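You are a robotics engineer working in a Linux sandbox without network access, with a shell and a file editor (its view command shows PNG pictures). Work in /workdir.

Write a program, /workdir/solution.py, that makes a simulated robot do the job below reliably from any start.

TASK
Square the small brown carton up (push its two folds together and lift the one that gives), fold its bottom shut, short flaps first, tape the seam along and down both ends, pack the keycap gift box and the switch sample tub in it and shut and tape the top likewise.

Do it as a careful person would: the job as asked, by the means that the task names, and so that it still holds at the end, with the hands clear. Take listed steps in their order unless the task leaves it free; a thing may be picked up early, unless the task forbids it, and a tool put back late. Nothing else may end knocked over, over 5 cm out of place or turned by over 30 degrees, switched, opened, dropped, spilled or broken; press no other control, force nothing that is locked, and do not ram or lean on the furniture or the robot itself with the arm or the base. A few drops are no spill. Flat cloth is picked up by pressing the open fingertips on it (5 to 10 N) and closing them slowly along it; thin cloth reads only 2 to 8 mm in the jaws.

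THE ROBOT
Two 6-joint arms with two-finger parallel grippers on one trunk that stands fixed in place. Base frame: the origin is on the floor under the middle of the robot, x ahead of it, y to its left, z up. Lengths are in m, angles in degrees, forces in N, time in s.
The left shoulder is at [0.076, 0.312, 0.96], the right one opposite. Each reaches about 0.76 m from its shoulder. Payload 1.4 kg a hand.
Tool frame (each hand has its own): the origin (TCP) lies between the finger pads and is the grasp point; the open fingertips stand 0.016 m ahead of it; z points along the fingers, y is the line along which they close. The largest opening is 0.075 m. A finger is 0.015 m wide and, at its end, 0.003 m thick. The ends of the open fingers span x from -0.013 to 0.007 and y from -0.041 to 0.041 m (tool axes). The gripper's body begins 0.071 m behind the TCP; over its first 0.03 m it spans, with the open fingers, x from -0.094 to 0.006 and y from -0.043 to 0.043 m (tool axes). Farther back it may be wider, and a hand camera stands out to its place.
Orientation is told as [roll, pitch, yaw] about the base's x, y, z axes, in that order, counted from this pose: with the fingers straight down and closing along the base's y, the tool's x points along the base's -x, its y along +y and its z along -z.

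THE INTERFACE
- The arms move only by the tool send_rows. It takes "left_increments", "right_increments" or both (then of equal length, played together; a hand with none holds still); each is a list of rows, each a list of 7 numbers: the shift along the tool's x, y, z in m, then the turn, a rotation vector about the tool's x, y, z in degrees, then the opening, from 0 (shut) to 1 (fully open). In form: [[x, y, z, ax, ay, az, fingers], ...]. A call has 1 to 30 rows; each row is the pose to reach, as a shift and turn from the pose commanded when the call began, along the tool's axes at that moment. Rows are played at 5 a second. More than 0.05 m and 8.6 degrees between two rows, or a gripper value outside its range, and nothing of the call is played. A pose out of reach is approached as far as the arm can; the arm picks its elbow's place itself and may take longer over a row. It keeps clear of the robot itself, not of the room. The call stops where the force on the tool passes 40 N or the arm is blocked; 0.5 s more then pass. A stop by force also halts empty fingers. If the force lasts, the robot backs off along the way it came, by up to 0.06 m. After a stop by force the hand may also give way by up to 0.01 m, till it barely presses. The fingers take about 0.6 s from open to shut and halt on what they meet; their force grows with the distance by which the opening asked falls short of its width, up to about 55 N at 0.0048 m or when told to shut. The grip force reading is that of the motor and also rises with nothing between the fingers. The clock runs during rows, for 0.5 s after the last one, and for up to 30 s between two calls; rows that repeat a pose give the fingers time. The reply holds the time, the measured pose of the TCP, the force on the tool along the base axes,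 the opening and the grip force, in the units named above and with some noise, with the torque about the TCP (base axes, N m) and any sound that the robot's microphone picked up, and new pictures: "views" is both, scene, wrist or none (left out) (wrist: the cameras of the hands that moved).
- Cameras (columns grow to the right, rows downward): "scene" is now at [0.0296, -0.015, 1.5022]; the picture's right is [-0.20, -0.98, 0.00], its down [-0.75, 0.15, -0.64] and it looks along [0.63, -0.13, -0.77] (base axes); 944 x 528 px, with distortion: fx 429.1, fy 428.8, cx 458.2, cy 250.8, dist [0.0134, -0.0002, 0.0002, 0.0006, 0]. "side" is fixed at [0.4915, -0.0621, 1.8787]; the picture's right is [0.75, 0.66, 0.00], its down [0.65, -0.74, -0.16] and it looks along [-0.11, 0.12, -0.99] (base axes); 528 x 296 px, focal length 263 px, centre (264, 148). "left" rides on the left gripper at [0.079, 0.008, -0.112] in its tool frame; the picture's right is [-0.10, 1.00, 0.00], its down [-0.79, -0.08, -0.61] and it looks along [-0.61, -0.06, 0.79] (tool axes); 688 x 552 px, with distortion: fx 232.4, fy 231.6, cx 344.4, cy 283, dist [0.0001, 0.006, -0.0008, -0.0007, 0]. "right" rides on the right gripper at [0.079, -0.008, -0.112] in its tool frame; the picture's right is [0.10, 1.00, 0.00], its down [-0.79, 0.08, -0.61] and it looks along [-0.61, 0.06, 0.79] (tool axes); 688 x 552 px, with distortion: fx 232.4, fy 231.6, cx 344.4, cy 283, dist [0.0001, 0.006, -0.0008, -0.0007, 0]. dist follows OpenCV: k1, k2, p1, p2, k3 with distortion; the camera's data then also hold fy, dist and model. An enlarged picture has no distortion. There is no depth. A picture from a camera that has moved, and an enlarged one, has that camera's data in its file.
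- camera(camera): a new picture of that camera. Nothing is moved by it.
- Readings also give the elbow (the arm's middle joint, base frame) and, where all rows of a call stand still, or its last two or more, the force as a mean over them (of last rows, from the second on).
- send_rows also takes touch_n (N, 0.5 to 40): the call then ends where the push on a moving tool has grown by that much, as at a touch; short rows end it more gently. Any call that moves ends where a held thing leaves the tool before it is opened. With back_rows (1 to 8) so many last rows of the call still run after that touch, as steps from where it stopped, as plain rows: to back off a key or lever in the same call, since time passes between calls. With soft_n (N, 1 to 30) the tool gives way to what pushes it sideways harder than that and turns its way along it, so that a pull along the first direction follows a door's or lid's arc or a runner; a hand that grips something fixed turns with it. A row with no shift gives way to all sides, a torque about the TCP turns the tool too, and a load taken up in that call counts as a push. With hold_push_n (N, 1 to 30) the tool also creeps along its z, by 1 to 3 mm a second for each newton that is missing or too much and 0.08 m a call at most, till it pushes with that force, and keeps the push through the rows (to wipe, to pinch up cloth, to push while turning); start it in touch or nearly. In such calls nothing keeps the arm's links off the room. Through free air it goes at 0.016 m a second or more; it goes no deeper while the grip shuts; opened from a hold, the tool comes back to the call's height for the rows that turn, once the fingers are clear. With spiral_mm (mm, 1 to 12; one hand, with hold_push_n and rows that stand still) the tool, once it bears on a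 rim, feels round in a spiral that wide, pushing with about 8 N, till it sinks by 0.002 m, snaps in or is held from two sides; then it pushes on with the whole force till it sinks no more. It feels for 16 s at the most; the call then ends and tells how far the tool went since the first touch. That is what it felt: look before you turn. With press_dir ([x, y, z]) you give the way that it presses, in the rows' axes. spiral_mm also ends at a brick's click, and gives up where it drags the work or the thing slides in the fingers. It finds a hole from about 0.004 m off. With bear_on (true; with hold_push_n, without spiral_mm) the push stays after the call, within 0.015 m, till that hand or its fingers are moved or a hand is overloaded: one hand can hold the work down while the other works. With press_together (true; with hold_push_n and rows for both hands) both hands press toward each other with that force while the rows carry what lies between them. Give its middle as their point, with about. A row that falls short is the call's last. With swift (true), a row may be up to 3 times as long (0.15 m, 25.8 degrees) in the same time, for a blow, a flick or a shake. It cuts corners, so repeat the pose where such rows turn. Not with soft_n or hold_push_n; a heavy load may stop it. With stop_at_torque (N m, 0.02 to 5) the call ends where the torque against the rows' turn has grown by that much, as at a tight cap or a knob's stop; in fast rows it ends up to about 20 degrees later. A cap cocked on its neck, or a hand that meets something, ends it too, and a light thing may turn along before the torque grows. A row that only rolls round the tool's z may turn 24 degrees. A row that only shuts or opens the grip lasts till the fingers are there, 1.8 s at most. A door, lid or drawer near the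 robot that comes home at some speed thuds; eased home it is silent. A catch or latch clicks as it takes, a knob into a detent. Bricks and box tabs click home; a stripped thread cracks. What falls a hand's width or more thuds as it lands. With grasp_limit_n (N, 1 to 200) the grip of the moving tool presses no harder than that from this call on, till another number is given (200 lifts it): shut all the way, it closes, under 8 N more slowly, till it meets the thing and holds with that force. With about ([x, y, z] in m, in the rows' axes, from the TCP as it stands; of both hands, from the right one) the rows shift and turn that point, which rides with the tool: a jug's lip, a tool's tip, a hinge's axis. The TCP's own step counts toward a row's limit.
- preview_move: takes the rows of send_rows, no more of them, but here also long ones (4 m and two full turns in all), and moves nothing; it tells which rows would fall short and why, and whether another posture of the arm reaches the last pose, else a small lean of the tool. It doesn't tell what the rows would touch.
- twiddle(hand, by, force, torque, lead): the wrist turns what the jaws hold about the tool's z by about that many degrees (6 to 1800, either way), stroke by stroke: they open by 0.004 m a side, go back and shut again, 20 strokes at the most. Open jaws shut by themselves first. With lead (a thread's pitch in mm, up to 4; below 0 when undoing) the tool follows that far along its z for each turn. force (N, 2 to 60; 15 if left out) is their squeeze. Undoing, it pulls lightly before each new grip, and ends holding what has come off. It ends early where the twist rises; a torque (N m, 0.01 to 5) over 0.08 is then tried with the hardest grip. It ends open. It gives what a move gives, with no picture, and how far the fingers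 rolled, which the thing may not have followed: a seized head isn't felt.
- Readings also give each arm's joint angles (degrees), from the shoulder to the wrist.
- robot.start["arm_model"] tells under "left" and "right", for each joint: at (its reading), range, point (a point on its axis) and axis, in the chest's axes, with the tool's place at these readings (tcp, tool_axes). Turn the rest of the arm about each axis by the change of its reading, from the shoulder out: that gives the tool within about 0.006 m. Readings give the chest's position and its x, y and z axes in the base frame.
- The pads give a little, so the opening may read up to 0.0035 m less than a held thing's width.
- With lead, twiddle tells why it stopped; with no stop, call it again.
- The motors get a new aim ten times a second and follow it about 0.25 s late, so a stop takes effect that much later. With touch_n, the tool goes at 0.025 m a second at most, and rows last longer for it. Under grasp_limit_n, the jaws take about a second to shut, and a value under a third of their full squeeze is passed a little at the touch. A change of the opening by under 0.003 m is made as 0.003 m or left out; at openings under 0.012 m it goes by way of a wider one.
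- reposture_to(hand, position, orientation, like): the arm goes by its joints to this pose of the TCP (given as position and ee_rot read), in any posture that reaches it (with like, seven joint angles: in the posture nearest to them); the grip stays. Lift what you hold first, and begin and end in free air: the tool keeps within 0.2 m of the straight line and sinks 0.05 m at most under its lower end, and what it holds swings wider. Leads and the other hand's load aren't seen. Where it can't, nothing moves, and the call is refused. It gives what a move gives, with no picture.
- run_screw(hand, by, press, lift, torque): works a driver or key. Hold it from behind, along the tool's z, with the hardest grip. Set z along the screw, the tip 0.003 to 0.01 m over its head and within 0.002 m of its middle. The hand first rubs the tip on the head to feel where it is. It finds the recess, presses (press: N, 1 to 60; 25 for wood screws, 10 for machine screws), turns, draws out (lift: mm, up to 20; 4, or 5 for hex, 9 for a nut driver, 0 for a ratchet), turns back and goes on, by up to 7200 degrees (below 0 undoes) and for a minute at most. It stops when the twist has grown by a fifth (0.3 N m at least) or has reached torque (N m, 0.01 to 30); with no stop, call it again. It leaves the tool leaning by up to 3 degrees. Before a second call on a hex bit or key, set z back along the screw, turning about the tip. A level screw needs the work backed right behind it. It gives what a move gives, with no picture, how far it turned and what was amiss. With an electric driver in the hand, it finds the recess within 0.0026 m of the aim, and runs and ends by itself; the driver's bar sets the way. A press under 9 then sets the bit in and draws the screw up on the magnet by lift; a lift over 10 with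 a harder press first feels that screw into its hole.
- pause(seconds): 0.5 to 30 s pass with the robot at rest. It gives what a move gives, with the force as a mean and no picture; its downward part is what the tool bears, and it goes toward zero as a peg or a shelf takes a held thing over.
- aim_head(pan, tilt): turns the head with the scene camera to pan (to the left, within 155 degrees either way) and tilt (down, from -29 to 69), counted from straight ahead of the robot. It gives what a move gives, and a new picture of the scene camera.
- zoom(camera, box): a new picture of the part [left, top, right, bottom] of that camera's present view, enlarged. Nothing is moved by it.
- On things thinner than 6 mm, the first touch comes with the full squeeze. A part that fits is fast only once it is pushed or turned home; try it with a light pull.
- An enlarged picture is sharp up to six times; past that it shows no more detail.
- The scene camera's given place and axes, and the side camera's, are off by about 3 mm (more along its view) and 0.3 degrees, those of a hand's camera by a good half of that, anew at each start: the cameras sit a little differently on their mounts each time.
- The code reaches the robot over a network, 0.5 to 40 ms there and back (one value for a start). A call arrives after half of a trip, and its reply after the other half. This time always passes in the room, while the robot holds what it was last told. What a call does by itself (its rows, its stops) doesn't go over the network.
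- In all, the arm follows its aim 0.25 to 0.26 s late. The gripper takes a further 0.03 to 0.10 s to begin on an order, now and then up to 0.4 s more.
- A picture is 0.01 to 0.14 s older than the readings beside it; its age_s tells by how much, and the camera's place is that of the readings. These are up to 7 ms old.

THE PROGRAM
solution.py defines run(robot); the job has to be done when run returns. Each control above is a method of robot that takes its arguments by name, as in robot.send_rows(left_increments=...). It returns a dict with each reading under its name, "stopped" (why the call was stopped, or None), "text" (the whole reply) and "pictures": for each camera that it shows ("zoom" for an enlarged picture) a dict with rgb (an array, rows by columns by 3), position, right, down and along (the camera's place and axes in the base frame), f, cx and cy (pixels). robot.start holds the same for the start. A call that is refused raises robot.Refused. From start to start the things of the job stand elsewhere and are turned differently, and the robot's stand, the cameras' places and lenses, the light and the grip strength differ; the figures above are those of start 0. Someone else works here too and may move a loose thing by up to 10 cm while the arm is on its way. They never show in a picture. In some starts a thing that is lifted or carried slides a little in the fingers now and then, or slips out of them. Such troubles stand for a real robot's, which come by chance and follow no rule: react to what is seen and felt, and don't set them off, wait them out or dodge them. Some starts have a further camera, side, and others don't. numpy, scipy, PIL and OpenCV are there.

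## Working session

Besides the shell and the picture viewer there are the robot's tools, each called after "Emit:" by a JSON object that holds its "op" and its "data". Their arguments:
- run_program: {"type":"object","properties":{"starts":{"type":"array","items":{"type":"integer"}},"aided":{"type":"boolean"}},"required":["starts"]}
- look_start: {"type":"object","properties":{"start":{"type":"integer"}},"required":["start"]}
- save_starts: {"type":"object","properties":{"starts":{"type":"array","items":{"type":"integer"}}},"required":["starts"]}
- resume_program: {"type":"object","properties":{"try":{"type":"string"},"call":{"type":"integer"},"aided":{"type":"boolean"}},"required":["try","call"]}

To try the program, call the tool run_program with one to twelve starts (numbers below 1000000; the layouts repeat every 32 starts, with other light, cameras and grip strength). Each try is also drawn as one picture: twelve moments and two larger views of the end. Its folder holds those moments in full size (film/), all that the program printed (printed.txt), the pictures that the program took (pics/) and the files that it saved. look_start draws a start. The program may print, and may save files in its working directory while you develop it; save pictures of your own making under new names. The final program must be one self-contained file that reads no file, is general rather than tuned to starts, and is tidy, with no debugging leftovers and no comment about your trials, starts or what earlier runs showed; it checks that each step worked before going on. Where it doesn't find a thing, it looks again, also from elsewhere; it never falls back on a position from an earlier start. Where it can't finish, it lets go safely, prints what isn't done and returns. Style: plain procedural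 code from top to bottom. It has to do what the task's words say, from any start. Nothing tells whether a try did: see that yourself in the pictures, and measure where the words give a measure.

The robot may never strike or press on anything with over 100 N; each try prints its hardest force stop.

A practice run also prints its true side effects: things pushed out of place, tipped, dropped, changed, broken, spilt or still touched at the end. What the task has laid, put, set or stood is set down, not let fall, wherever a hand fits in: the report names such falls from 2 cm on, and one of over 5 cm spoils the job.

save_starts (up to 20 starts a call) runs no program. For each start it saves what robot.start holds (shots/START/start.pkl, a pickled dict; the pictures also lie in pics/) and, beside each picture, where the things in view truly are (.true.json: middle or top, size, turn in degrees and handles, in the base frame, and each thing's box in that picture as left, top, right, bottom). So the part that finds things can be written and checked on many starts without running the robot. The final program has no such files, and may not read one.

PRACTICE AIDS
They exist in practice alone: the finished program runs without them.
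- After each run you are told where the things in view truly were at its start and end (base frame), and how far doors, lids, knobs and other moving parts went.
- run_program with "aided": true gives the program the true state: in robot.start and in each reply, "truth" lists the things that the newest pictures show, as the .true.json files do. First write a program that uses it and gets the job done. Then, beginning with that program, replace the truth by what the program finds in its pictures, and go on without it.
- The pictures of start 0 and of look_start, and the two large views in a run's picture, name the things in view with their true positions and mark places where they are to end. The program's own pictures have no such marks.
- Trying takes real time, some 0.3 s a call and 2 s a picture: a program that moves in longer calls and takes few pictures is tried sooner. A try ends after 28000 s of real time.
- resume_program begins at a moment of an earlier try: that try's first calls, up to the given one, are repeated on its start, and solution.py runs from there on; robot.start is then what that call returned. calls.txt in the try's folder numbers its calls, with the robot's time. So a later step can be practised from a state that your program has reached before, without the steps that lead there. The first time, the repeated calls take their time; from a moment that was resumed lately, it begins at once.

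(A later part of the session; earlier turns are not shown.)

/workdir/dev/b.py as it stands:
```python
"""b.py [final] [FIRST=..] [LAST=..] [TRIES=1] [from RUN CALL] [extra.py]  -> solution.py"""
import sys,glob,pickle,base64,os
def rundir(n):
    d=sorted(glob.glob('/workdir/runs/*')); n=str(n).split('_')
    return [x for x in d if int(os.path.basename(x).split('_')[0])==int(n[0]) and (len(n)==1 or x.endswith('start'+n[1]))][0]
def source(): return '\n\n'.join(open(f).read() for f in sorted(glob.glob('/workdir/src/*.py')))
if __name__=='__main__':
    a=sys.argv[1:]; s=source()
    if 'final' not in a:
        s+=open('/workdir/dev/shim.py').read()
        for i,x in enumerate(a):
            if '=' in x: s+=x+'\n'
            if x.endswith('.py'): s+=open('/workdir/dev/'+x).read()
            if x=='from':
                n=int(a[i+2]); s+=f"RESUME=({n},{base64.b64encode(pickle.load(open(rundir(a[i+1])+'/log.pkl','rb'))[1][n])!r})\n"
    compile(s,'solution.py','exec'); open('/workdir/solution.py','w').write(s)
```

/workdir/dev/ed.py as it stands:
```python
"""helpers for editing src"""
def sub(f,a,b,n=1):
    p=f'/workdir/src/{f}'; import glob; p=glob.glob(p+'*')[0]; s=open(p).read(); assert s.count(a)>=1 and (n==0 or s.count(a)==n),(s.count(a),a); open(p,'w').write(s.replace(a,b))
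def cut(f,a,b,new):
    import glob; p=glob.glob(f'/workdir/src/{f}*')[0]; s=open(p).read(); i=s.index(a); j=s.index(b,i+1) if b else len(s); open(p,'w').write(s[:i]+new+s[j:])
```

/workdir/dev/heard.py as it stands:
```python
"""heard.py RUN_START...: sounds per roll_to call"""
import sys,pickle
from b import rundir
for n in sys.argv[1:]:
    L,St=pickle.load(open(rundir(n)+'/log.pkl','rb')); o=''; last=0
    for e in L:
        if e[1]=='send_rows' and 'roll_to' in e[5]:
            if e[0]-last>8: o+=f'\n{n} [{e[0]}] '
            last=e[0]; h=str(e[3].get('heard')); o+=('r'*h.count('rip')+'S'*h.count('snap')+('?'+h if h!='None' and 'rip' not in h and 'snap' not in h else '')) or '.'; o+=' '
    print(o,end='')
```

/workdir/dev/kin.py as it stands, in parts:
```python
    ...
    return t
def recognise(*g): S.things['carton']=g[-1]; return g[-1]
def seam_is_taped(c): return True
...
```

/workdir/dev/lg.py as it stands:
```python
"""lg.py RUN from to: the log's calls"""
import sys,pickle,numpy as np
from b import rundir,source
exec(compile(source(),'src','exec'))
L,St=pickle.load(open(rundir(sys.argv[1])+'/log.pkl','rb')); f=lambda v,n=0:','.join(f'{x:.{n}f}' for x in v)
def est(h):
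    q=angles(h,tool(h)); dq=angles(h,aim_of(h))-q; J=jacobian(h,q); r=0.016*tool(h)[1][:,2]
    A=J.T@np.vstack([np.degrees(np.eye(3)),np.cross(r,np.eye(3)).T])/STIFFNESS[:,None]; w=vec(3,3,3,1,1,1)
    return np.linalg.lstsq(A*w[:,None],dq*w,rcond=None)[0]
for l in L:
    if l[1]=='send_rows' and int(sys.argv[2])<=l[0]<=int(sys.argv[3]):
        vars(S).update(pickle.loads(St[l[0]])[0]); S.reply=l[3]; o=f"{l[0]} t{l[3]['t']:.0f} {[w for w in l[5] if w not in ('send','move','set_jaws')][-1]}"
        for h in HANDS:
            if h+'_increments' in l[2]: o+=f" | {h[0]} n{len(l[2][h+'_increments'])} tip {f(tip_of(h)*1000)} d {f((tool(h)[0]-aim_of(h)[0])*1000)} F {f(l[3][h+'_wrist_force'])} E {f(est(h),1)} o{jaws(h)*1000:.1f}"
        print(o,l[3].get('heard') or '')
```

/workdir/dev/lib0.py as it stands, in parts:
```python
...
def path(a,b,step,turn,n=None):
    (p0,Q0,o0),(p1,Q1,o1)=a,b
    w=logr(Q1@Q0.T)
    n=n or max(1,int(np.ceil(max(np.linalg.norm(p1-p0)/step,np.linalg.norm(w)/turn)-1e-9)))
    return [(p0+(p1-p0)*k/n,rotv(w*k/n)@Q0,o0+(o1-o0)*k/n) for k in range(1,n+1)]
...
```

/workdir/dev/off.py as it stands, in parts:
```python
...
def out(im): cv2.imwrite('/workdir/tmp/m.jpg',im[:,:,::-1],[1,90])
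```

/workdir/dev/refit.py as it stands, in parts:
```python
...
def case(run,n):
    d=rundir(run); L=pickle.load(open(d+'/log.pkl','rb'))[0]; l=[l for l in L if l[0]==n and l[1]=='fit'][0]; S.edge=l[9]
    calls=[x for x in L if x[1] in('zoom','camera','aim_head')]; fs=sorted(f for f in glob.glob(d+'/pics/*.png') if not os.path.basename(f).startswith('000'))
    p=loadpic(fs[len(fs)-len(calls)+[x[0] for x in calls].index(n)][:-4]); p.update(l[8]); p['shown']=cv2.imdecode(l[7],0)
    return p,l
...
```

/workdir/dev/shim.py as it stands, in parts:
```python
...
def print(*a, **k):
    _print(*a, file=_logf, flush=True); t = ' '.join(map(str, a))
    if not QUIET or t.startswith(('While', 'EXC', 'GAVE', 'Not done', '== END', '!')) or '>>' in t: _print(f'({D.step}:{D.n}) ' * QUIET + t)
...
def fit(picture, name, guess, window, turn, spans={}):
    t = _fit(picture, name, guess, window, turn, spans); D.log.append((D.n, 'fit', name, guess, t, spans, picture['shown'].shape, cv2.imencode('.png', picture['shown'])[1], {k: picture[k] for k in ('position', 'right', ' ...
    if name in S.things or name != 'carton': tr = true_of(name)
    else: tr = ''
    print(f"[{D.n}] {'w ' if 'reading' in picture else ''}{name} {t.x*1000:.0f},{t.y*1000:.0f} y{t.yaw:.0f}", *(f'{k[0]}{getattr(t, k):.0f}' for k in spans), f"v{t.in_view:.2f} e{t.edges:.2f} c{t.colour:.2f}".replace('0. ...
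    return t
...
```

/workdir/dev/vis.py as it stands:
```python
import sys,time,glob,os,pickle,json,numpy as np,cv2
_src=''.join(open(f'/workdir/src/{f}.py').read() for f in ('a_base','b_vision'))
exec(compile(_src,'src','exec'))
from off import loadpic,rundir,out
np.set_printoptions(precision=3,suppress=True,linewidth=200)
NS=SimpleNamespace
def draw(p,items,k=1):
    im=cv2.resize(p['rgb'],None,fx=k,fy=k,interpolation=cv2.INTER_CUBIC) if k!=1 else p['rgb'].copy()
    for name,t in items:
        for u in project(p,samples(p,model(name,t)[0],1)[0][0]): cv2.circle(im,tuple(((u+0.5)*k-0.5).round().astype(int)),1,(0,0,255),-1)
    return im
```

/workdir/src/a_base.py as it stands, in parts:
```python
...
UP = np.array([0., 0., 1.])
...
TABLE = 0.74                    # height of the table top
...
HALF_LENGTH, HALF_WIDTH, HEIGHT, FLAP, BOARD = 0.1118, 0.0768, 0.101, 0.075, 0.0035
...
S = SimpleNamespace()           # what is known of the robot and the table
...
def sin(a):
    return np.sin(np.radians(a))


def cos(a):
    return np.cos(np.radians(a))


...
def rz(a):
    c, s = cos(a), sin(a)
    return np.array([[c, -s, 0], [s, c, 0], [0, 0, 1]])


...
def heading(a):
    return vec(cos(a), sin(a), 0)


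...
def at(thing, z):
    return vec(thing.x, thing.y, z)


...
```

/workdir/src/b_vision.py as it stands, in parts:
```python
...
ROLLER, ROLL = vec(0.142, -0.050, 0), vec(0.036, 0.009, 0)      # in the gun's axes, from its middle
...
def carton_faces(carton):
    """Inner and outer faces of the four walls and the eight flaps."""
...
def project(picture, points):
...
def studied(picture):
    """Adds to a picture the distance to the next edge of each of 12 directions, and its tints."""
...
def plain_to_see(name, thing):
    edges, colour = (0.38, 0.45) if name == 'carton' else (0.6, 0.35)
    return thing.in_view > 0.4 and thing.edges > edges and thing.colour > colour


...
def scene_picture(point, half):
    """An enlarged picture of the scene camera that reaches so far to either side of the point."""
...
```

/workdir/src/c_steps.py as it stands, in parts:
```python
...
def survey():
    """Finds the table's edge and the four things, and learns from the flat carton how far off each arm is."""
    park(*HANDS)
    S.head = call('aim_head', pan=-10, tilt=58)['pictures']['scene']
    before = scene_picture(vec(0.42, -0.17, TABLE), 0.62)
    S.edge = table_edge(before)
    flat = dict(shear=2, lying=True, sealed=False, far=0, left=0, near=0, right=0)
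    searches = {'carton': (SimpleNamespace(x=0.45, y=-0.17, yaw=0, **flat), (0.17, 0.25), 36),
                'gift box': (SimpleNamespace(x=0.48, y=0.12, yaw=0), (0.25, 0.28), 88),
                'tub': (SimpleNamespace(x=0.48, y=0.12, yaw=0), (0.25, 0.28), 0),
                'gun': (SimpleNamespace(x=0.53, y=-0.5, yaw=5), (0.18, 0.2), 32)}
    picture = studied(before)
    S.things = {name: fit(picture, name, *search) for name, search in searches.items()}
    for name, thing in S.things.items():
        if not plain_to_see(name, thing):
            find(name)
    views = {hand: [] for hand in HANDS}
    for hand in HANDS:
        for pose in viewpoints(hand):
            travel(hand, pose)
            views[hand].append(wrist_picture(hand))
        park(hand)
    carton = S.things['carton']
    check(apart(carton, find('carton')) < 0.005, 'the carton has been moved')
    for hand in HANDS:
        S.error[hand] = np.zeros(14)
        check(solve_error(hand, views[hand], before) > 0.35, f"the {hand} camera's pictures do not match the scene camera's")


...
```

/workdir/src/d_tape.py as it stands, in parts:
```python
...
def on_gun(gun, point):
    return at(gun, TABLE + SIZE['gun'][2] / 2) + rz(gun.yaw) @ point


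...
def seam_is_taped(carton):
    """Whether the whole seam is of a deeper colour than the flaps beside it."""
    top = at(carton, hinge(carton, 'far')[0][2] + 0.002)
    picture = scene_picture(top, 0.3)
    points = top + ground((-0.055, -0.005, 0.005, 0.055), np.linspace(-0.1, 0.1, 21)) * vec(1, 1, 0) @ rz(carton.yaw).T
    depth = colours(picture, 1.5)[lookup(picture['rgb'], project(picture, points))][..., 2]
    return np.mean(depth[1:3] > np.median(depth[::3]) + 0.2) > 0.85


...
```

```bash
cd /workdir/dev; cat > inc.py <<'E'
"""inc.py RUN_START...: gift box / tub in the carton's frame (across, along-left, z, yaw) by truth"""
import sys,pickle,numpy as np,glob,os
from b import rundir
def go(d):
    L,_=pickle.load(open(d+'/log.pkl','rb')); last={}; o=[]
    for l in L:
        if l[1]=='fit': continue
        T={t['name']:t for t in l[3].get('truth') or []}; c=T.get('small brown carton inside top')
        if not c: continue
        a=np.radians(c['yaw']+90); Y=np.array([[np.cos(a),np.sin(a)],[-np.sin(a),np.cos(a)]])
        for n in ('keycap gift box','switch sample tub'):
            if n in T and T[n]['centre'][2]<0.78 and c['centre'][2]<0.76:
                p=(Y@(np.array(T[n]['centre'][:2])-c['centre'][:2])*1000).round()
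                if abs(p[0])<77 and abs(p[1])<112 and (n not in last or abs(p-last[n]).max()>1.5): last[n]=p; o.append(f"[{l[0]}]{n[0]} {p[0]:.0f},{p[1]:.0f} z{T[n]['centre'][2]*1000:.0f}"+(f" y{(T[n]['yaw']-c['yaw']+90)%180-90:.0f}" if n[0]=='k' else ''))
    print(os.path.basename(d),*o)
for a in sys.argv[1:]:
    for d in sorted(glob.glob('/workdir/runs/'+a)):
        if os.path.exists(d+'/log.pkl'): go(d)
E
python3 inc.py '079*' '08[1279]*'; python3 lg.py 89_47 448 472; python3 lg.py 89_49 330 342
```

```text
079_start0
079_start1
079_start3
079_start7
081_start12
081_start14
081_start2
081_start22
081_start29
081_start3
081_start6
081_start9
082_start22
082_start3
082_start5
082_start6
087_start10
087_start11
087_start13
087_start15
087_start16
087_start17
087_start4
087_start8
089_start47
089_start49
089_start51
089_start52
089_start53
089_start54
089_start55
089_start56
448 t901 travel | l n1 tip 441,264,793 d 2,-1,0 F 2,-1,-0 E 0.0,0.2,-0.8 o75.0 
449 t902 pick_up | l n4 tip 439,265,750 d 0,0,2 F -3,-1,1 E -0.1,0.0,-1.9 o75.0 
450 t905 shut_on | l n1 tip 440,266,750 d 1,1,2 F 4,-0,-0 E -0.3,0.0,-1.9 o51.4 
451 t906 pick_up | l n4 tip 439,267,801 d 0,3,-2 F 3,-0,-2 E 0.0,-0.1,1.7 o51.4 
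452 t910 travel | l n16 tip 472,36,949 d 2,3,2 F -6,6,-4 E 0.1,-0.4,-0.6 o51.4 
454 t915 pack | l n17 tip 502,47,773 d -0,-1,2 F -6,5,-0 E 0.8,0.3,-1.8 o51.4 
455 t916 pack | l n3 tip 503,49,765 d -1,1,4 F 2,-3,6 E 0.9,0.5,-2.9 o51.4 
456 t917 release | l n1 tip 504,49,761 d -1,1,-0 F 2,-2,0 E -0.3,0.1,0.3 o61.3 
457 t921 pack | l n15 tip 472,35,947 d 2,2,-0 F 6,-5,2 E -0.4,-0.5,0.8 o61.3 
458 t924 travel | l n14 tip 303,424,1006 d -0,3,1 F -1,-1,-1 E 0.3,-0.4,-2.3 o61.3 
462 t930 travel | l n13 tip 564,266,815 d -1,3,1 F -8,0,0 E 0.0,-0.8,-1.0 o75.0 
464 t930 travel | l n1 tip 560,266,798 d -0,2,-1 F 7,1,-1 E -0.2,-0.2,0.6 o75.0 
465 t932 pick_up | l n4 tip 560,266,756 d 0,2,2 F -2,0,1 E 0.0,-0.7,-1.4 o75.0 
466 t934 shut_on | l n1 tip 562,264,755 d 2,1,1 F 4,0,2 E -0.2,-0.3,-0.9 o51.2 
467 t935 pick_up | l n4 tip 559,264,809 d -1,0,-0 F -1,-0,-1 E -0.1,-0.0,0.2 o51.2 
468 t942 travel | l n30 tip 463,32,955 d 0,4,2 F -3,3,-3 E -0.2,-0.2,-1.3 o51.2 
470 t947 pack | l n17 tip 452,31,784 d 2,4,11 F 2,-3,14 E -0.6,0.1,-8.3 o51.2 
471 t948 pack | l n3 tip 452,32,781 d 2,4,19 F -2,-2,23 E -0.6,0.5,-14.0 o51.2 
330 t668 travel | l n14 tip 303,421,1005 d 0,0,0 F 2,2,1 E -0.0,0.1,-0.3 o59.9 
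334 t674 travel | l n7 tip 353,264,808 d 0,-0,-0 F -4,0,0 E 0.0,0.3,0.9 o74.7 
336 t675 travel | l n1 tip 354,260,792 d 0,0,-1 F -1,0,2 E 0.0,0.1,1.0 o74.7 
337 t677 pick_up | l n4 tip 350,259,773 d 0,0,0 F -2,2,6 E 0.0,0.0,0.0 o74.7 
339 t681 back_away | l n3 tip 349,259,806 d -2,-0,-2 F -2,0,-0 E 0.4,0.2,3.3 o74.7 
340 t682 back_away | l n3 tip 349,259,842 d -2,-1,-1 F -0,-1,-1 E 0.4,0.3,2.6 o74.7 
341 t684 travel | l n7 tip 301,419,1004 d -2,-2,-0 F -0,-0,-1 E 0.2,-0.2,0.3 o74.7 
```

```bash
cd /workdir/dev; sed -n '/== 10/,/== 12/p' ../runs/089_start49/log.txt | cut -c1-150;  sed -n '/== 10/,/== 11/p' ../runs/089_start51/log.txt | cut -c1-150; python3 lg.py 89_51 332 339; python3 - <<'E'
import pickle
L,_=pickle.load(open('/workdir/runs/089_start47/log.pkl','rb'))
for l in L:
    if l[1]!='fit' and l[0] in (460,461,484,508,524): print(l[0],[(t['name'][-22:],t.get('centre') or t.get('top'),t.get('yaw')) for t in l[3].get('truth') or [] if 'flap' not in t['name'] and 'wall' not in t['name'] and 'shirt' not in t['name']])
E
```

```text
== 10 [330] t668 packing the gift box
[331] carton 422,-20 y15 f-1 n0 v1.00 e.66 c.78 T 414,-19,792 y14 t90 Kbf=90 fbf=90 lbf=91 rbf=91 Kw=93 lw=87 rw=87
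[332] carton 422,-20 y15 f-1 l1 n0 r-0 v1.00 e.63 c.78 T 414,-19,792 y14 t90 Kbf=90 fbf=90 lbf=91 rbf=91 Kw=93 lw=87 rw=87
[333] gift box 352,264 y0 v1.00 e.94 c.47 T 348,258,758 y180
[335] w gift box 354,260 y-1 v.66 e.91 c.87 T 356,243,758 y180
While packing the gift box: a move was stopped (stopped in row 4 (left hand): the force on the tool passed its limit at 54 N (the readings are from af
[342] carton 422,-20 y14 f-1 n-0 v1.00 e.67 c.78 T 414,-19,792 y14 t90 Kbf=90 fbf=90 lbf=91 rbf=91 Kw=93 lw=87 rw=87
[343] carton 422,-20 y14 f-1 l-1 n-0 r-1 v1.00 e.67 c.77 T 414,-19,792 y14 t90 Kbf=90 fbf=90 lbf=91 rbf=91 Kw=93 lw=87 rw=87
[344] gift box 385,202 y2 v1.00 e.91 c.50 T 380,196,758 y-179
[346] w gift box 384,204 y1 v.66 e.88 c.42 T 380,196,758 y-179
[352] carton 422,-22 y14 v.62 e.66 c.68 T 414,-19,792 y14 t90 Kbf=90 fbf=90 lbf=91 rbf=91 Kw=93 lw=87 rw=87
== 11 [357] t714 packing the tub
[358] carton 426,-20 y14 f-1 n-1 v1.00 e.65 c.70 T 418,-18,792 y14 t90 Kbf=90 fbf=90 lbf=90 rbf=90 Kw=93 lw=87 rw=87
[359] carton 426,-21 y14 f-1 l-1 n-0 r1 v1.00 e.64 c.70 T 418,-18,792 y14 t90 Kbf=90 fbf=90 lbf=90 rbf=90 Kw=93 lw=87 rw=87
[360] tub 472,265 y0 v1.01 e.91 c.72 T 466,258,761 y156
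[362] w tub 466,268 y0 v.62 e.79 c.78 T 466,258,761 y156
[368] carton 426,-21 y14 v.74 e.61 c.60 T 418,-18,792 y14 t90 Kbf=90 fbf=90 lbf=90 rbf=90 Kw=93 lw=87 rw=87
[370] >> ['the left forearm leant on something, up to 5 N']
[371] >> ['the left forearm leant on something, up to 5 N']
== 12 [373] t744 folding the top's short flaps
== 10 [330] t659 packing the gift box
[331] carton 418,-25 y12 f-1 n0 v1.00 e.64 c.72 T 420,-20,792 y12 t90 Kbf=90 fbf=90 lbf=90 rbf=92 Kw=93 lw=87 rw=87
[332] carton 418,-24 y12 f-0 l-1 n0 r-0 v1.00 e.63 c.71 T 420,-20,792 y12 t90 Kbf=90 fbf=90 lbf=90 rbf=92 Kw=93 lw=87 rw=87
[333] gift box 341,264 y0 v1.00 e.89 c.65 T 348,261,758 y180
[335] w gift box 340,262 y1 v.66 e.89 c.74 T 341,221,758 y-177
While packing the gift box: the left hand has no hold of the gift box.
[343] carton 418,-24 y12 f-0 n0 v1.00 e.64 c.72 T 420,-20,792 y12 t90 Kbf=90 fbf=90 lbf=90 rbf=92 Kw=93 lw=87 rw=87
[344] carton 418,-24 y12 f-1 l-0 n0 r-0 v1.00 e.64 c.72 T 420,-20,792 y12 t90 Kbf=90 fbf=90 lbf=90 rbf=92 Kw=93 lw=87 rw=87
[345] gift box 327,180 y5 v1.00 e.89 c.71 T 333,177,758 y-175
[347] w gift box 326,180 y6 v.66 e.90 c.65 T 333,177,758 y-175
[353] carton 417,-25 y12 v.69 e.63 c.61 T 420,-20,792 y12 t90 Kbf=90 fbf=90 lbf=90 rbf=92 Kw=93 lw=87 rw=87
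== 11 [358] t709 packing the tub
334 t664 travel | l n7 tip 340,264,808 d -1,-0,-0 F -1,-1,1 E 0.1,0.2,1.0 o75.1 
336 t665 travel | l n1 tip 338,261,792 d -2,-1,-1 F -3,0,1 E 0.2,0.2,1.6 o75.1 
337 t667 pick_up | l n4 tip 338,261,748 d -1,-1,-0 F -0,-1,2 E 0.1,0.3,1.3 o75.1 
338 t672 shut_on | l n1 tip 339,261,747 d -1,-0,-1 F -0,0,1 E 0.2,0.1,2.0 o0.0 
460 [('small brown carton', [0.547, 0.071, 0.792], -69.0), ('keycap gift box', [0.51, 0.049, 0.765], 110.0), ('ll brown carton inside', [0.475, 0.044, 0.748], -69.0), ('switch sample tub', [0.564, 0.267, 0.761], -32.0), ('teal tape gun', [0.483, -0.541, 0.769], 30.0)]
461 [('small brown carton', [0.547, 0.071, 0.792], -69.0), ('keycap gift box', [0.51, 0.049, 0.765], 110.0), ('ll brown carton inside', [0.475, 0.044, 0.748], -69.0), ('switch sample tub', [0.564, 0.267, 0.761], -32.0), ('teal tape gun', [0.483, -0.541, 0.769], 30.0)]
484 [('small brown carton', [0.546, 0.07, 0.792], -70.0), ('keycap gift box', [0.51, 0.049, 0.765], 110.0), ('ll brown carton inside', [0.474, 0.044, 0.748], -70.0), ('switch sample tub', [0.561, 0.267, 0.761], -32.0), ('teal tape gun', [0.483, -0.541, 0.769], 30.0)]
508 [('small brown carton', [0.546, 0.07, 0.792], -70.0), ('keycap gift box', [0.509, 0.048, 0.765], 109.0), ('ll brown carton inside', [0.474, 0.043, 0.748], -70.0), ('switch sample tub', [0.559, 0.259, 0.761], -30.0), ('teal tape gun', [0.483, -0.541, 0.769], 30.0)]
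524 [('small brown carton', [0.545, 0.068, 0.792], -70.0), ('keycap gift box', [0.516, 0.051, 0.765], 109.0), ('ll brown carton inside', [0.472, 0.042, 0.748], -70.0), ('switch sample tub', [0.452, 0.03, 0.765], 158.0), ('teal tape gun', [0.483, -0.541, 0.769], 30.0)]
```

```bash
cd /workdir/dev; sed -i "s/small brown carton inside top/small brown carton inside/" inc.py; python3 inc.py '079*' '08[1279]*' | awk 'NF>1'; grep -h "in carton" ../runs/0[78]*/log.txt | cut -c1-150 | sed 's/[Kflr]bf=[0-9]* //g'
```

```text
! in carton gift box [ 43.   3. -27.] y3 n331 tub [-24.  -4. -27.] y-66 n331 ltf=92 rtf=91 Kw=93 lw=87 rw=87
! in carton gift box [ 43.  -2. -27.] y2 n352 tub [-26.  -5. -27.] y28 n352 ltf=93 rtf=92 Kw=92 lw=88 rw=88
! in carton gift box [ 45.   0. -27.] y0 n366 tub [-25.  -7. -27.] y-65 n366 ltf=93 rtf=92 Kw=93 lw=87 rw=87
! in carton gift box [ 42.  -3. -27.] y1 n351 tub [-23. -10. -27.] y-46 n351 ltf=91 rtf=92 Kw=93 lw=87 rw=87
! in carton gift box [ 44.   1. -27.] y0 n345 tub [-24.  -3. -27.] y-27 n345 ltf=92 rtf=92 Kw=93 lw=87 rw=87
! in carton gift box [ 45.  -3. -27.] y-1 n328 tub [-23.  -5. -27.] y-20 n328 ltf=93 rtf=93 Kw=93 lw=87 rw=87
! in carton gift box [ 46.  -5. -27.] y1 n347 tub [-24.  -6. -27.] y-67 n347 ltf=92 rtf=92 Kw=93 lw=87 rw=87
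! in carton gift box [ 44.  -0. -27.] y2 n342 tub [-25.  -7. -27.] y82 n342 ftf=-6 ltf=93 rtf=94 Kw=92 lw=88 rw=88
! in carton gift box [ 44.  -4. -27.] y2 n330 tub [-25.  -4. -27.] y-31 n330 ltf=92 rtf=90 Kw=92 lw=88 rw=88
! in carton gift box [ 44.   1. -27.] y2 n346 tub [-25.  -2. -27.] y40 n346 ltf=93 rtf=91 Kw=93 lw=87 rw=87
! in carton gift box [ 46.  -2. -27.] y3 n351 tub [-24.  -5. -27.] y11 n351 ltf=92 rtf=92 Kw=93 lw=87 rw=87
! in carton gift box [ 45.  -4. -27.] y3 n365 tub [-24.  -6. -27.] y-51 n365 ltf=93 rtf=90 Kw=93 lw=87 rw=87
! in carton gift box [ 43.  -3. -27.] y1 n380 tub [-25.  -5. -27.] y-22 n380 ltf=93 rtf=92 Kw=92 lw=88 rw=88
! in carton gift box [ 44.  -2. -27.] y-1 n380 tub [-23.  -9. -27.] y17 n380 ltf=93 rtf=92 Kw=93 lw=87 rw=87
! in carton gift box [ 44.  -4. -27.] y1 n373 tub [-24.  -9. -27.] y-24 n373 ltf=92 rtf=93 Kw=93 lw=87 rw=87
! in carton gift box [ 43.  -0. -27.] y2 n426 tub [-25.  -8. -27.] y61 n426 ltf=91 rtf=93 Kw=93 lw=87 rw=87
! in carton gift box [ 43.   0. -27.] y0 n375 tub [-26.  -2. -27.] y48 n375 ltf=91 rtf=93 Kw=92 lw=88 rw=88
! in carton gift box [ 44.  -3. -27.] y0 n392 tub [-23. -10. -27.] y-24 n392 ltf=95 rtf=93 Kw=93 lw=87 rw=87
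! in carton gift box [ 43.  -3. -27.] y2 n393 tub [-25.  -7. -27.] y29 n393 ltf=90 rtf=92 Kw=93 lw=87 rw=87
! in carton gift box [ 45.  -1. -27.] y2 n390 tub [-25.  -4. -27.] y51 n390 ltf=93 rtf=92 Kw=93 lw=87 rw=87
! in carton gift box [ 45.   0. -27.] y-1 n389 tub [-24.  -3. -27.] y1 n389 ltf=94 rtf=92 Kw=93 lw=87 rw=87
! in carton gift box [ 42.  -3. -27.] y2 n393 tub [-24.  -6. -27.] y4 n393 ltf=93 rtf=92 Kw=93 lw=87 rw=87
! in carton gift box [ 44.  -3. -27.] y0 n419 tub [-25.  -4. -27.] y-15 n419 ltf=93 rtf=92 Kw=93 lw=87 rw=87Traceback (most recent call last):
  File "/workdir/dev/inc.py", line 18, in <module>
    if os.path.exists(d+'/log.pkl'): go(d)
                                     ~~^^^
  File "/workdir/dev/inc.py", line 12, in go
    if n in T and T[n]['centre'][2]<0.78 and c['centre'][2]<0.76:
                                             ~^^^^^^^^^^
KeyError: 'centre'
```

```bash
cd /workdir; sed -n 1,150p src/b_vision.py; ls runs/089_start47/pics | tail -32 | head -20; grep -n "^46[01] \|^459 " runs/089_start47/calls.txt | cut -c1-200
```

```text
# ---------------------------------------------------------------- models of the things

FLAPS = ('far', 'left', 'near', 'right')
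ROLLER, ROLL = vec(0.142, -0.050, 0), vec(0.036, 0.009, 0)      # in the gun's axes, from its middle

# Tints, log(red / green) and log(green / blue), counted from the table's, and their spread.
TINTS = {'card': (0.015, 0.05, 0.1), 'green': (-0.26, -0.03, 0.09),
         'white': (-0.16, -0.2, 0.07), 'teal': (-0.95, -0.2, 0.3)}


def carton_frame(carton):
    """Middle and axes of the carton: x across it, y along it, z toward the flaps being worked on."""
    if carton.lying:
        return at(carton, TABLE + BOARD + 0.075 * sin(carton.shear)), rz(carton.yaw) @ ry(-90)
    return at(carton, TABLE + (0.053 if carton.sealed else 0.1265)), rz(carton.yaw)


def hinge(carton, flap):
    """The middle of a flap's crease and the way toward the carton's inside."""
    middle, M = carton_frame(carton)
    across, s = vec(sin(carton.shear), -cos(carton.shear), 0), 1 if flap in ('far', 'left') else -1
    if flap in ('far', 'near'):
        return middle + M @ (s * HALF_WIDTH * across + HEIGHT / 2 * UP), -s * M[:, 0]
    return middle + M @ vec(0, s * HALF_LENGTH, HEIGHT / 2 - 0.004), -s * M @ np.cross(UP, across)


def carton_faces(carton):
    """Inner and outer faces of the four walls and the eight flaps."""
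    middle, M = carton_frame(carton)
    a, b = 0.075 * vec(sin(carton.shear), -cos(carton.shear), 0), vec(0, 0.11, 0)
    panels = []
    for flap, centre, along in zip(FLAPS, (a, b, -a, -b), (b, -a, -b, a)):
        out = unit(vec(along[1], -along[0], 0))
        centre, crease = centre + BOARD / 2 * out, HEIGHT / 2 - 0.004 * (flap in ('left', 'right'))
        panels.append((centre - crease * UP, along, 2 * crease * UP, out))
        for up, angle in ((UP, getattr(carton, flap)), (-UP, 90 * carton.sealed)):
            c, s = cos(angle), sin(angle)
            panels.append((centre + crease * up, along - 0.0025 * unit(along), 0.076 * (c * up - s * out), c * out + s * up))
    foot, along, rise, out = np.array(panels).transpose(1, 0, 2)
    quads = np.stack([foot - along, foot + along, foot + along + rise, foot - along + rise], axis=1)
    return middle + np.concatenate([quads + s * BOARD / 2 * out[:, None] for s in (1, -1)]) @ M.T


def disc(middle, radius):
    return [middle + radius * heading(a) for a in np.arange(0, 360, 22.5)]


def model(name, thing):
    """The thing's faces (an array of flat polygons) and the tint that they should show."""
    if name == 'carton':
        return carton_faces(thing), 'card'
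    corners = np.array([[-1, -1, 0], [1, -1, 0], [1, 1, 0], [-1, 1, 0]])
    if name == 'gift box':
        foot = corners * SIZE[name] / 2
        top = foot + SIZE[name][2] * UP
        faces, tint = [top] + [[foot[i - 1], foot[i], top[i], top[i - 1]] for i in range(4)], 'green'
    elif name == 'tub':
        faces, tint = [disc(SIZE[name][2] * UP, SIZE[name][0] / 2)], 'white'
    else:
        grip = vec(-0.0895, -0.0155, 0.046) + corners * vec(0.0635, 0.01, 0)
        handle = np.vstack([np.linspace(grip[i - 1], grip[i], 4, endpoint=False) for i in range(4)])
        faces, tint = [handle, disc(ROLL + 0.055 * UP, 0.0375), disc(ROLLER + 0.057 * UP, 0.012)], 'teal'
    return at(thing, TABLE) + np.array(faces) @ rz(thing.yaw).T, tint


# ---------------------------------------------------------------- seeing

def project(picture, points):
    d = points - picture['position']
    depth = np.maximum(d @ picture['along'], 0.01)
    x, y = np.clip(d @ picture['right'] / depth, -4, 4), np.clip(d @ picture['down'] / depth, -4, 4)
    if picture.get('dist') is not None:
        k1, k2, p1, p2, k3 = picture['dist']
        r2 = x * x + y * y
        gain = 1 + r2 * (k1 + r2 * (k2 + r2 * k3))
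        x, y = x * gain + 2 * p1 * x * y + p2 * (r2 + 2 * x * x), y * gain + p1 * (r2 + 2 * y * y) + 2 * p2 * x * y
    return np.stack([picture['cx'] + picture['f'] * x, picture['cy'] + picture.get('fy', picture['f']) * y], axis=-1)


def colours(picture, blur):
    """Brightness and the two tints, as logarithms."""
    red, green, blue = cv2.split(np.log(cv2.GaussianBlur(picture['rgb'].astype(np.float32), (0, 0), blur) + 4))
    return np.dstack([green, red - green, green - blue])


def lookup(image, uv):
    """Row and column of the pixels at uv; what is outside falls on the border."""
    return np.clip(uv[..., 1] + 0.5, 0, image.shape[0] - 1).astype(int), np.clip(uv[..., 0] + 0.5, 0, image.shape[1] - 1).astype(int)


def ground(xs, ys):
    return np.stack(np.meshgrid(xs, ys, [TABLE], indexing='ij'), axis=-1)[:, :, 0]


def studied(picture):
    """Adds to a picture the distance to the next edge of each of 12 directions, and its tints."""
    image = colours(picture, 1.0) * np.float32([1, 2, 2])
    gx, gy = (cv2.Sobel(image, cv2.CV_32F, *d, scale=1 / 8) for d in ((1, 0), (0, 1)))
    c2, s2 = (gx * gx - gy * gy).sum(axis=2), 2 * (gx * gy).sum(axis=2)
    strength, normal = np.hypot(c2, s2)**0.5, np.arctan2(s2, c2) / 2
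    low = max(0.006, 2 * np.median(strength))
    edges = cv2.Canny(*(np.int16(4000 * strength * f(normal)) for f in (np.cos, np.sin)), 4000 * low, 8000 * low, L2gradient=True)
    way = np.degrees(normal) + 90
    distance = [cv2.distanceTransform(np.uint8((edges == 0) | (abs(wrap(way - 15 * k, 180)) > 16)), cv2.DIST_L2, 3) for k in range(12)]
    tint = colours(picture, 2.0)[..., 1:]
    table = lookup(tint, project(picture, ground(S.edge + np.arange(0.02, FREE_DEPTH, 0.01), np.arange(-0.5, 0.4, 0.01))))
    wood = tint[table][(tint[table] > 0.06).all(axis=2) & (picture['shown'][table] > 0)]
    check(len(wood) > 10, 'the table is not to be seen')
    return {**picture, 'distance': np.dstack(distance), 'tint': tint - np.median(wood, axis=0)}


def likeness(picture, tint):
    """From -1 to 1: how well each pixel matches a tint."""
    if tint not in picture:
        d = picture['tint'] - np.float32(TINTS[tint][:2])
        picture[tint] = 2 * np.exp(-(d * d).sum(axis=2) / TINTS[tint][2]**2 / 2) - 1
    return picture[tint]


def samples(picture, faces, reach):
    """Visible points of the faces' edges (with direction and length) and insides (with area), in pixels."""
    eye, middle = picture['position'], faces.mean(axis=1)
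    k = (np.arange(32 // faces.shape[1]) + 0.5)[:, None] / (32 // faces.shape[1])
    rim = faces[:, :, None] + k * (np.roll(faces, -1, axis=1) - faces)[:, :, None]
    points = np.stack([middle[:, None, None] + part * (rim - middle[:, None, None]) for part in (1, 0.5, 0.87)])
    corner = project(picture, faces) @ [1, 1j]
    side = np.roll(corner, -1, axis=1) - corner
    area = abs(((corner - corner.mean(axis=1, keepdims=True)).conj() * side).imag) / 4
    rays = (points - eye).reshape(-1, 3)
    normal = np.cross(faces[:, 0] - middle, faces[:, 1] - middle)
    behind = abs(rays @ normal.T) > 1.001 * abs(((middle - eye) * normal).sum(axis=1))
    turn = (rays @ np.cross(faces - eye, np.roll(faces, -1, axis=1) - eye).transpose(1, 2, 0)) > 0
    seen = ~(behind & (turn.all(axis=0) | ~turn.any(axis=0))).any(axis=1).reshape(points.shape[:-1])
    side, area = (np.repeat(v[..., None] / len(k), len(k), axis=2) for v in (side, area))
    rim, side = rim[seen[0]], side[seen[0]] + 1e-6
    # Edges that fall on one another in the picture count as one.
    spot, length = np.complex64(project(picture, rim) @ [1, 1j]), abs(side)
    back = np.complex64(length / side)
    off = (spot - spot[:, None]) * back[:, None]
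    i, j = np.nonzero((abs(off.imag) < 2.5 * reach) & (abs(off.real) < length.max(initial=0)))
    shared = np.clip((length[i] + length[j]) / 2 - abs(off.real[i, j]), 0, np.minimum(length[i], length[j]))
    crowd = np.bincount(i, shared / (1 + (off.imag[i, j] / reach)**4) * (abs((back[i] / back[j]).imag) < 0.3), len(rim)) / length
    way = np.round(np.angle(side, deg=True) / 15).astype(int) % 12
    return (rim, way, length / crowd), (points[1:][seen[1:]], np.stack([area, area])[seen[1:]])


def agreement(picture, name, thing, reach, shifts=np.zeros((1, 3))):
    """For each shift of the thing: a score, the share that is in view, and how well its edges and its tint fit."""
    faces, tint = model(name, thing)
    (rim, way, length), (inside, area) = samples(picture, faces, reach)
576_zoom.json
576_zoom.png
577_zoom.json
577_zoom.png
580_zoom.json
580_zoom.png
594_zoom.json
594_zoom.png
596_zoom.json
596_zoom.png
597_zoom.json
597_zoom.png
601_zoom.json
601_zoom.png
608_zoom.json
608_zoom.png
610_zoom.json
610_zoom.png
611_zoom.json
611_zoom.png
459:459 924.0 s zoom
460:460 924.9 s zoom
461:461 926.1 s zoom
```

```bash
cd /workdir/dev; cat refit.py; cat off.py | head -30
```

```text
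"""refit.py RUN CALL...: fits again offline with the present code and draws the result"""
from vis import *
from b import rundir
def case(run,n):
    d=rundir(run); L=pickle.load(open(d+'/log.pkl','rb'))[0]; l=[l for l in L if l[0]==n and l[1]=='fit'][0]; S.edge=l[9]
    calls=[x for x in L if x[1] in('zoom','camera','aim_head')]; fs=sorted(f for f in glob.glob(d+'/pics/*.png') if not os.path.basename(f).startswith('000'))
    p=loadpic(fs[len(fs)-len(calls)+[x[0] for x in calls].index(n)][:-4]); p.update(l[8]); p['shown']=cv2.imdecode(l[7],0)
    return p,l
if __name__=='__main__':
    ims=[]
    for a in sys.argv[1:]:
        run,n=a.split(':'); p,l=case(run,int(n)); t0=time.time(); t=fit(studied(p),l[2],l[3],(0.115,0.115),{'tub':0,'gift box':88}.get(l[2],16),l[5])
        print(a,{k:round(float(v),3) for k,v in vars(t).items() if k not in('lying','sealed') and v},round(time.time()-t0,1))
        p['rgb']=(p['rgb']*(0.6+0.4*p['shown'][...,None])).astype(np.uint8); im=draw(p,[(l[2],t)]); u=project(p,at(t,0.8)).astype(int); h=220 if l[2]=='carton' else 150
        im=cv2.copyMakeBorder(im,400,400,400,400,0); u=np.clip(u,0,900)+400; ims.append(cv2.resize(im[u[1]-int(h*.8):u[1]+int(h*.8),u[0]-h:u[0]+h],(440,352)))
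    while len(ims)%3 and len(ims)>3: ims.append(0*ims[0])
    out(np.vstack([np.hstack(ims[i:i+3]) for i in range(0,len(ims),3)]))
from lib0 import *
st=pickle.load(open('/workdir/shots/0/start.pkl','rb')); M=st['arm_model']
import glob,os
def rundir(n):
    d=sorted(glob.glob('/workdir/runs/*'),key=lambda s:int(os.path.basename(s).split('_')[0]))
    if n=='last': return d[-1]
    n=str(n).split('_'); return [x for x in d if int(os.path.basename(x).split('_')[0])==int(n[0]) and (len(n)==1 or x.endswith('start'+n[1]))][0]
def pic(n,name): return loadpic(rundir(n)+'/pics/'+name)
def rect(p,o,a,b,ra,rb,res=0.0005,grid=0.02):
    A=np.arange(ra[0],ra[1],res); B=np.arange(rb[1],rb[0],-res)
    P=np.array(o)+A[None,:,None]*np.array(a)+B[:,None,None]*np.array(b)
    u=project(p,P).astype(np.float32)
    im=cv2.remap(p['rgb'],u[...,0],u[...,1],cv2.INTER_LINEAR)
    if grid:
        ov=im.copy()
        for x in np.arange(np.ceil(ra[0]/grid)*grid,ra[1],grid):
            c=int((x-ra[0])/res); cv2.line(ov,(c,0),(c,len(B)),(255,255,255),1); cv2.putText(im,f'{x*1000:.0f}',(c+2,10),0,0.35,(255,255,0)); cv2.putText(ov,f'{x*1000:.0f}',(c+2,10),0,0.35,(255,255,0))
        for y in np.arange(np.ceil(rb[0]/grid)*grid,rb[1],grid):
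            c=int((rb[1]-y)/res); cv2.line(ov,(0,c),(len(A),c),(255,255,255),1); cv2.putText(im,f'{y*1000:.0f}',(0,c-2),0,0.35,(255,255,0)); cv2.putText(ov,f'{y*1000:.0f}',(0,c-2),0,0.35,(255,255,0))
        im=cv2.addWeighted(im,0.75,ov,0.25,0)
    return im
def out(im): cv2.imwrite('/workdir/tmp/m.jpg',im[:,:,::-1],[1,90])
```

```bash
cd /workdir/dev; cat > e_.py <<'E'
from ed import *
sub('b_vision','def recognise(','''def seen_inside(carton, name, guess):
    """An item on the open carton's floor, as the scene camera shows it between the flaps, else None."""
    picture = studied(scene_picture(at(carton, TABLE + 0.05), 0.42))
    mouth = project(picture, carton_faces(carton)[1:12:3, 2:].reshape(-1, 3)).astype(np.int32)
    picture['shown'] &= cv2.fillConvexPoly(np.zeros_like(picture['shown']), cv2.convexHull(mouth), 1)
    thing = fit({**picture, 'position': picture['position'] - 2 * BOARD * UP}, name, guess, (0.04, 0.04), 8)
    return thing if plain_to_see(name, thing) else None


def recognise(''')
E
python3 e_.py; cat > t_.py <<'E'
from refit import *
import vis,re
ims=[]
for d in sorted(glob.glob('/workdir/runs/08[1279]*')):
    t=open(d+'/log.txt').read(); m=re.search(r'== 11 \[(\d+)\]',t)
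    if not m: continue
    n=int(m[1])+2; run=os.path.basename(d).replace('start','')
    try: p,l=case(run,n)
    except Exception as e: print(run,'?'); continue
    L=pickle.load(open(d+'/log.pkl','rb'))[0]; T={t['name']:t for x in L if x[0]==n and x[1]!='fit' for t in x[3]['truth']}
    c=l[4]; S.things={'carton':c}; seen_inside.__globals__['scene_picture']=lambda *a:p; seen_inside.__globals__['plain_to_see']=lambda *a:True
    x,y,_=at(c,0)+0.036*heading(c.yaw); g=seen_inside(c,'gift box',SimpleNamespace(x=x,y=y,yaw=c.yaw+90))
    rel=rz(c.yaw).T@(at(g,0)-at(c,0))*1000; ci=T.get('small brown carton inside'); b=T.get('keycap gift box'); tr=''
    if ci and b: tr=(rz(ci['yaw']+90).T@(np.array(b['centre'])-np.array(ci.get('top')))*1000).round()[:2]
    print(run,rel.round(1)[:2],f'y{g.yaw-c.yaw-90:.0f} v{g.in_view:.2f} e{g.edges:.2f} c{g.colour:.2f}',tr)
    u=project(p,at(c,0.8)).astype(int); im=draw({**p,'position':p['position']-0.007*UP},[('gift box',g)]); ims.append(cv2.resize(im[max(0,u[1]-130):u[1]+100,u[0]-160:u[0]+160],(240,172)))
while len(ims)%5: ims.append(0*ims[0])
out(np.vstack([np.hstack(ims[i:i+5]) for i in range(0,len(ims),5)]))
E
python3 t_.py
```

```text
081_12 [36.6 -0.6] y-2 v0.76 e0.90 c0.71 [36. -4.]
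081_14 ?
081_2 [37.4  1.3] y1 v0.75 e0.90 c0.69 [37. -4.]
081_29 [48.6 -4.1] y-6 v1.00 e0.58 c0.63 [34. -6.]
081_9 [35.6  2.5] y0 v0.76 e0.91 c0.67 [36. -2.]
082_3 [36.8 -1.8] y-4 v0.78 e0.81 c0.65 [37. -5.]
082_5 [44.9  2.1] y0 v1.00 e0.66 c0.66 [36. -0.]
082_6 [36.4  2.7] y-1 v0.69 e0.89 c0.76 [36. -2.]
087_10 [36.7 -0.2] y0 v0.76 e0.91 c0.72 [36. -5.]
087_11 [36.6  1.8] y0 v0.76 e0.90 c0.73 [36. -4.]
087_13 [47.3  2.2] y-2 v1.00 e0.64 c0.67 [36. -3.]
087_16 [37.5  0.5] y-1 v0.89 e0.91 c0.68 [37. -4.]
087_4 ?
087_8 [46.3  3.8] y0 v1.00 e0.67 c0.65 [36. -0.]
089_47 [35.7 -4.2] y3 v0.69 e0.77 c0.73 [34. -8.]
089_49 [36.6  2.2] y0 v0.76 e0.91 c0.63 [35. -3.]
089_51 [35.6  2. ] y-1 v0.74 e0.91 c0.70 [37. -4.]
089_52 [36.1  0.4] y-1 v0.76 e0.89 c0.67 [36. -1.]
089_53 [37.5 -0.5] y-1 v0.92 e0.74 c0.61 [36. -1.]
089_54 [37.4 -0.1] y-0 v0.77 e0.93 c0.64 [38. -4.]
089_55 [36.1  0.4] y0 v0.76 e0.88 c0.71 [36. -4.]
```

View /workdir/tmp/m.jpg

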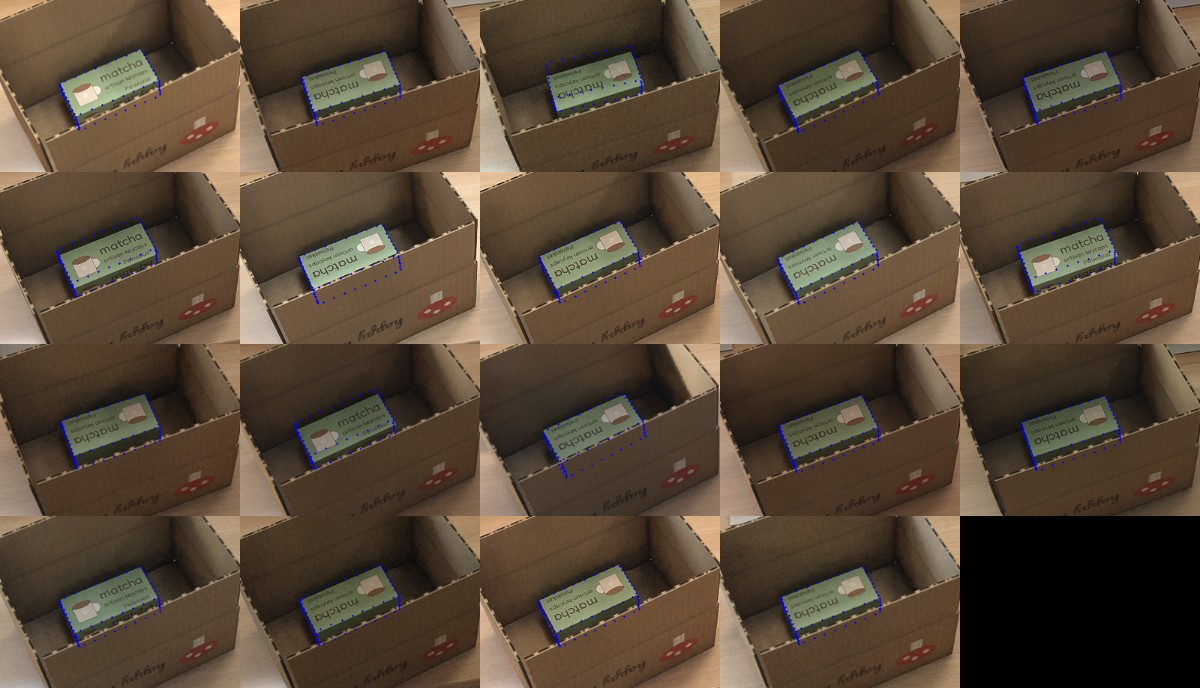

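```bash
cd /workdir/dev; python3 refit.py 89_47:446 89_49:346 89_47:242; grep -h " w gift" ../runs/08[1279]*/log.txt | awk '{print $7,$8,$9}' | sort -k3 | head -8 | tr '\n' ';';  grep -h " w gun" ../runs/08[1279]*/log.txt | awk '{print $6,$7,$8}' | sort -k1 | head -8| tr '\n' ';'
```

```text
89_47:446 {'x': 0.44, 'y': 0.265, 'yaw': -0.692, 'score': 134.194, 'in_view': 0.656, 'edges': 0.913, 'colour': 0.183} 0.7
89_49:346 {'x': 0.384, 'y': 0.204, 'yaw': 1.193, 'score': 169.447, 'in_view': 0.658, 'edges': 0.885, 'colour': 0.424} 0.7
89_47:242 {'x': 0.473, 'y': -0.539, 'yaw': 18.054, 'score': 312.012, 'in_view': 0.468, 'edges': 0.903, 'colour': 0.68} 0.4
v.69 e.88 c.09;v.66 e.81 c.13;v.66 e.83 c.13;v.66 e.92 c.15;v.66 e.91 c.18;v.66 e.89 c.23;v.69 e.92 c.26;v.68 e.55 c.27;v.44 e.62 c.36;v.44 e.75 c.44;v.44 e.76 c.48;v.44 e.78 c.44;v.44 e.78 c.60;v.44 e.88 c.44;v.44 e.89 c.44;v.45 e.61 c.36;
```

View /workdir/tmp/m.jpg

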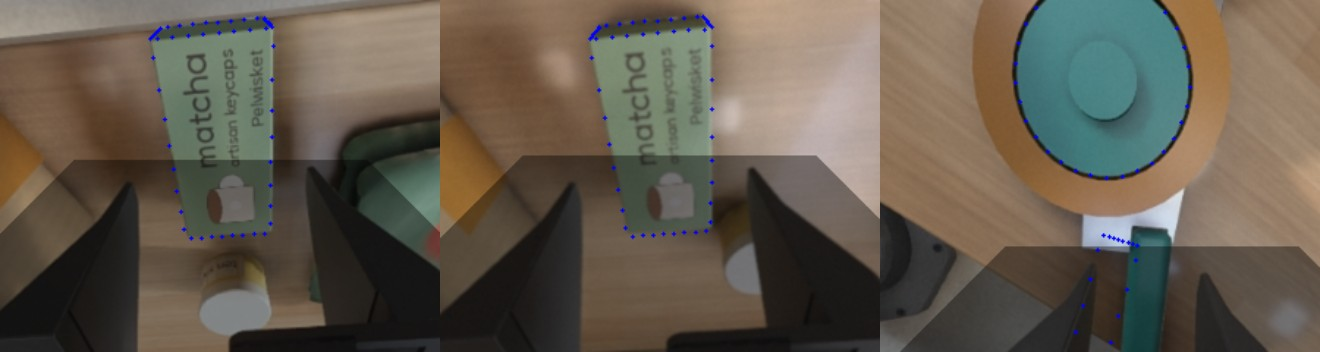

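```bash
cd /workdir/dev; cat > t_.py <<'E'
from b import source
import glob,pickle,os
exec(compile(source(),'src','exec'))
o=[]
for d in sorted(glob.glob('/workdir/runs/08[1279]*')):
    L=pickle.load(open(d+'/log.pkl','rb'))[0]
    for l in L:
        if l[1]=='fit' and l[2]=='gun' and l[6]==(552,688):
            g,t=l[3],l[4]; o.append((round(np.linalg.norm(on_gun(g,ROLL)-on_gun(t,ROLL))*1000),round(t.yaw-g.yaw),round(t.in_view,2),round(t.edges,2),round(t.colour,2),os.path.basename(d)[1:],l[0]))
print(len(o),np.percentile([x[0] for x in o],[50,90,97])); print(*sorted(o)[-8:],sep='\n'); print(sum(x[2]<=.4 or x[3]<.6 or x[4]<.35 for x in o))
E
python3 t_.py | sed 's/np.float64//g'; cat track.py | head -20; python3 track.py 89_47 248 280; python3 heard.py 89_55 | tail -12 | cut -c1-400
```

```text
94 [ 6.   11.4  18.21]
(13, 0, (0.6), (0.76), (0.74), '87_start10', 470)
(14, 0, (0.54), (0.71), (0.77), '89_start51', 498)
(14, 1, (0.57), (0.8), (0.84), '89_start53', 187)
(15, 0, (0.56), (0.75), (0.83), '89_start47', 194)
(18, 0, (0.56), (0.79), (0.84), '89_start52', 188)
(19, 0, (0.56), (0.74), (0.74), '89_start54', 498)
(22, 4, (0.49), (0.61), (0.79), '87_start11', 179)
(81, -44, (0.58), (0.56), (0.01), '81_start3', 252)
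7
"""track.py RUN_START...: estimated roller x,z (mm) in the second half of each taping"""
import sys,pickle,numpy as np
from b import rundir,source
exec(compile(source(),'src','exec'))
for n in sys.argv[1:]:
    L,St=pickle.load(open(rundir(n)+'/log.pkl','rb')); o={}
    for l in L:
        if l[1]=='send_rows' and 'roll_to' in l[5]:
            d,step,_=pickle.loads(St[l[0]]); vars(S).update(d); S.reply=l[3]; c=S.things['carton']
            p,R=tool('right'); x,y,z=1000*rz(c.yaw+90).T@(p+R@GUN_HAND.T@(ROLLER-GUN_GRIP)-at(c,hinge(c,'far')[0][2]+0.002)); h=str(l[3].get('heard'))
            if x>60 or o.get(step): o[step]=o.get(step,'')+f" {x:.0f},{z:.0f}"+'r'*h.count('rip')+'S'*h.count('snap')
    for k,v in o.items(): print(n,k,v)
89_47 7  70,9r 93,9r 106,9r 116,6 123,-1 123,-5 119,-6 120,-29 121,-47 121,-58 121,-67 114,-75 115,-71 123,-68 122,-64 149,-89S -138,22 -136,-53 -121,-59 -120,-22r -125,-11r -118,17 -101,12 -93,10r -47,10rr -3,11r 45,10rrr 74,9r 92,9r 107,9r 112,11 127,-1 123,-5 120,-5r 121,-29r 121,-48r 121,-56 121,-55S 141,-62

89_55 [270] . . . r r . . r r rr rr r r r . . . r r r . S . 
89_55 [475] . . r rS . . . r rr r rrr r r r . . . . . r r . . . . . . . . 
89_55 [537] . . r rS . . . r rr r rr rr r r . . r . . r r rSS . . Traceback (most recent call last):
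  File "/workdir/dev/track.py", line 6, in <module>
    L,St=pickle.load(open(rundir(n)+'/log.pkl','rb')); o={}
                          ~~~~~~^^^
  File "/workdir/dev/b.py", line 5, in rundir
    return [x for x in d if int(os.path.basename(x).split('_')[0])==int(n[0]) and (len(n)==1 or x.endswith('start'+n[1]))][0]
           ~~~~~~~~~~~~~~~~~~~~~~~~~~~~~~~~~~~~~~~~~~~~~~~~~~~~~~~~~~~~~~~~~~~~~~~~~~~~~~~~~~~~~~~~~~~~~~~~~~~~~~~~~~~~~~~^^^
IndexError: list index out of range
```

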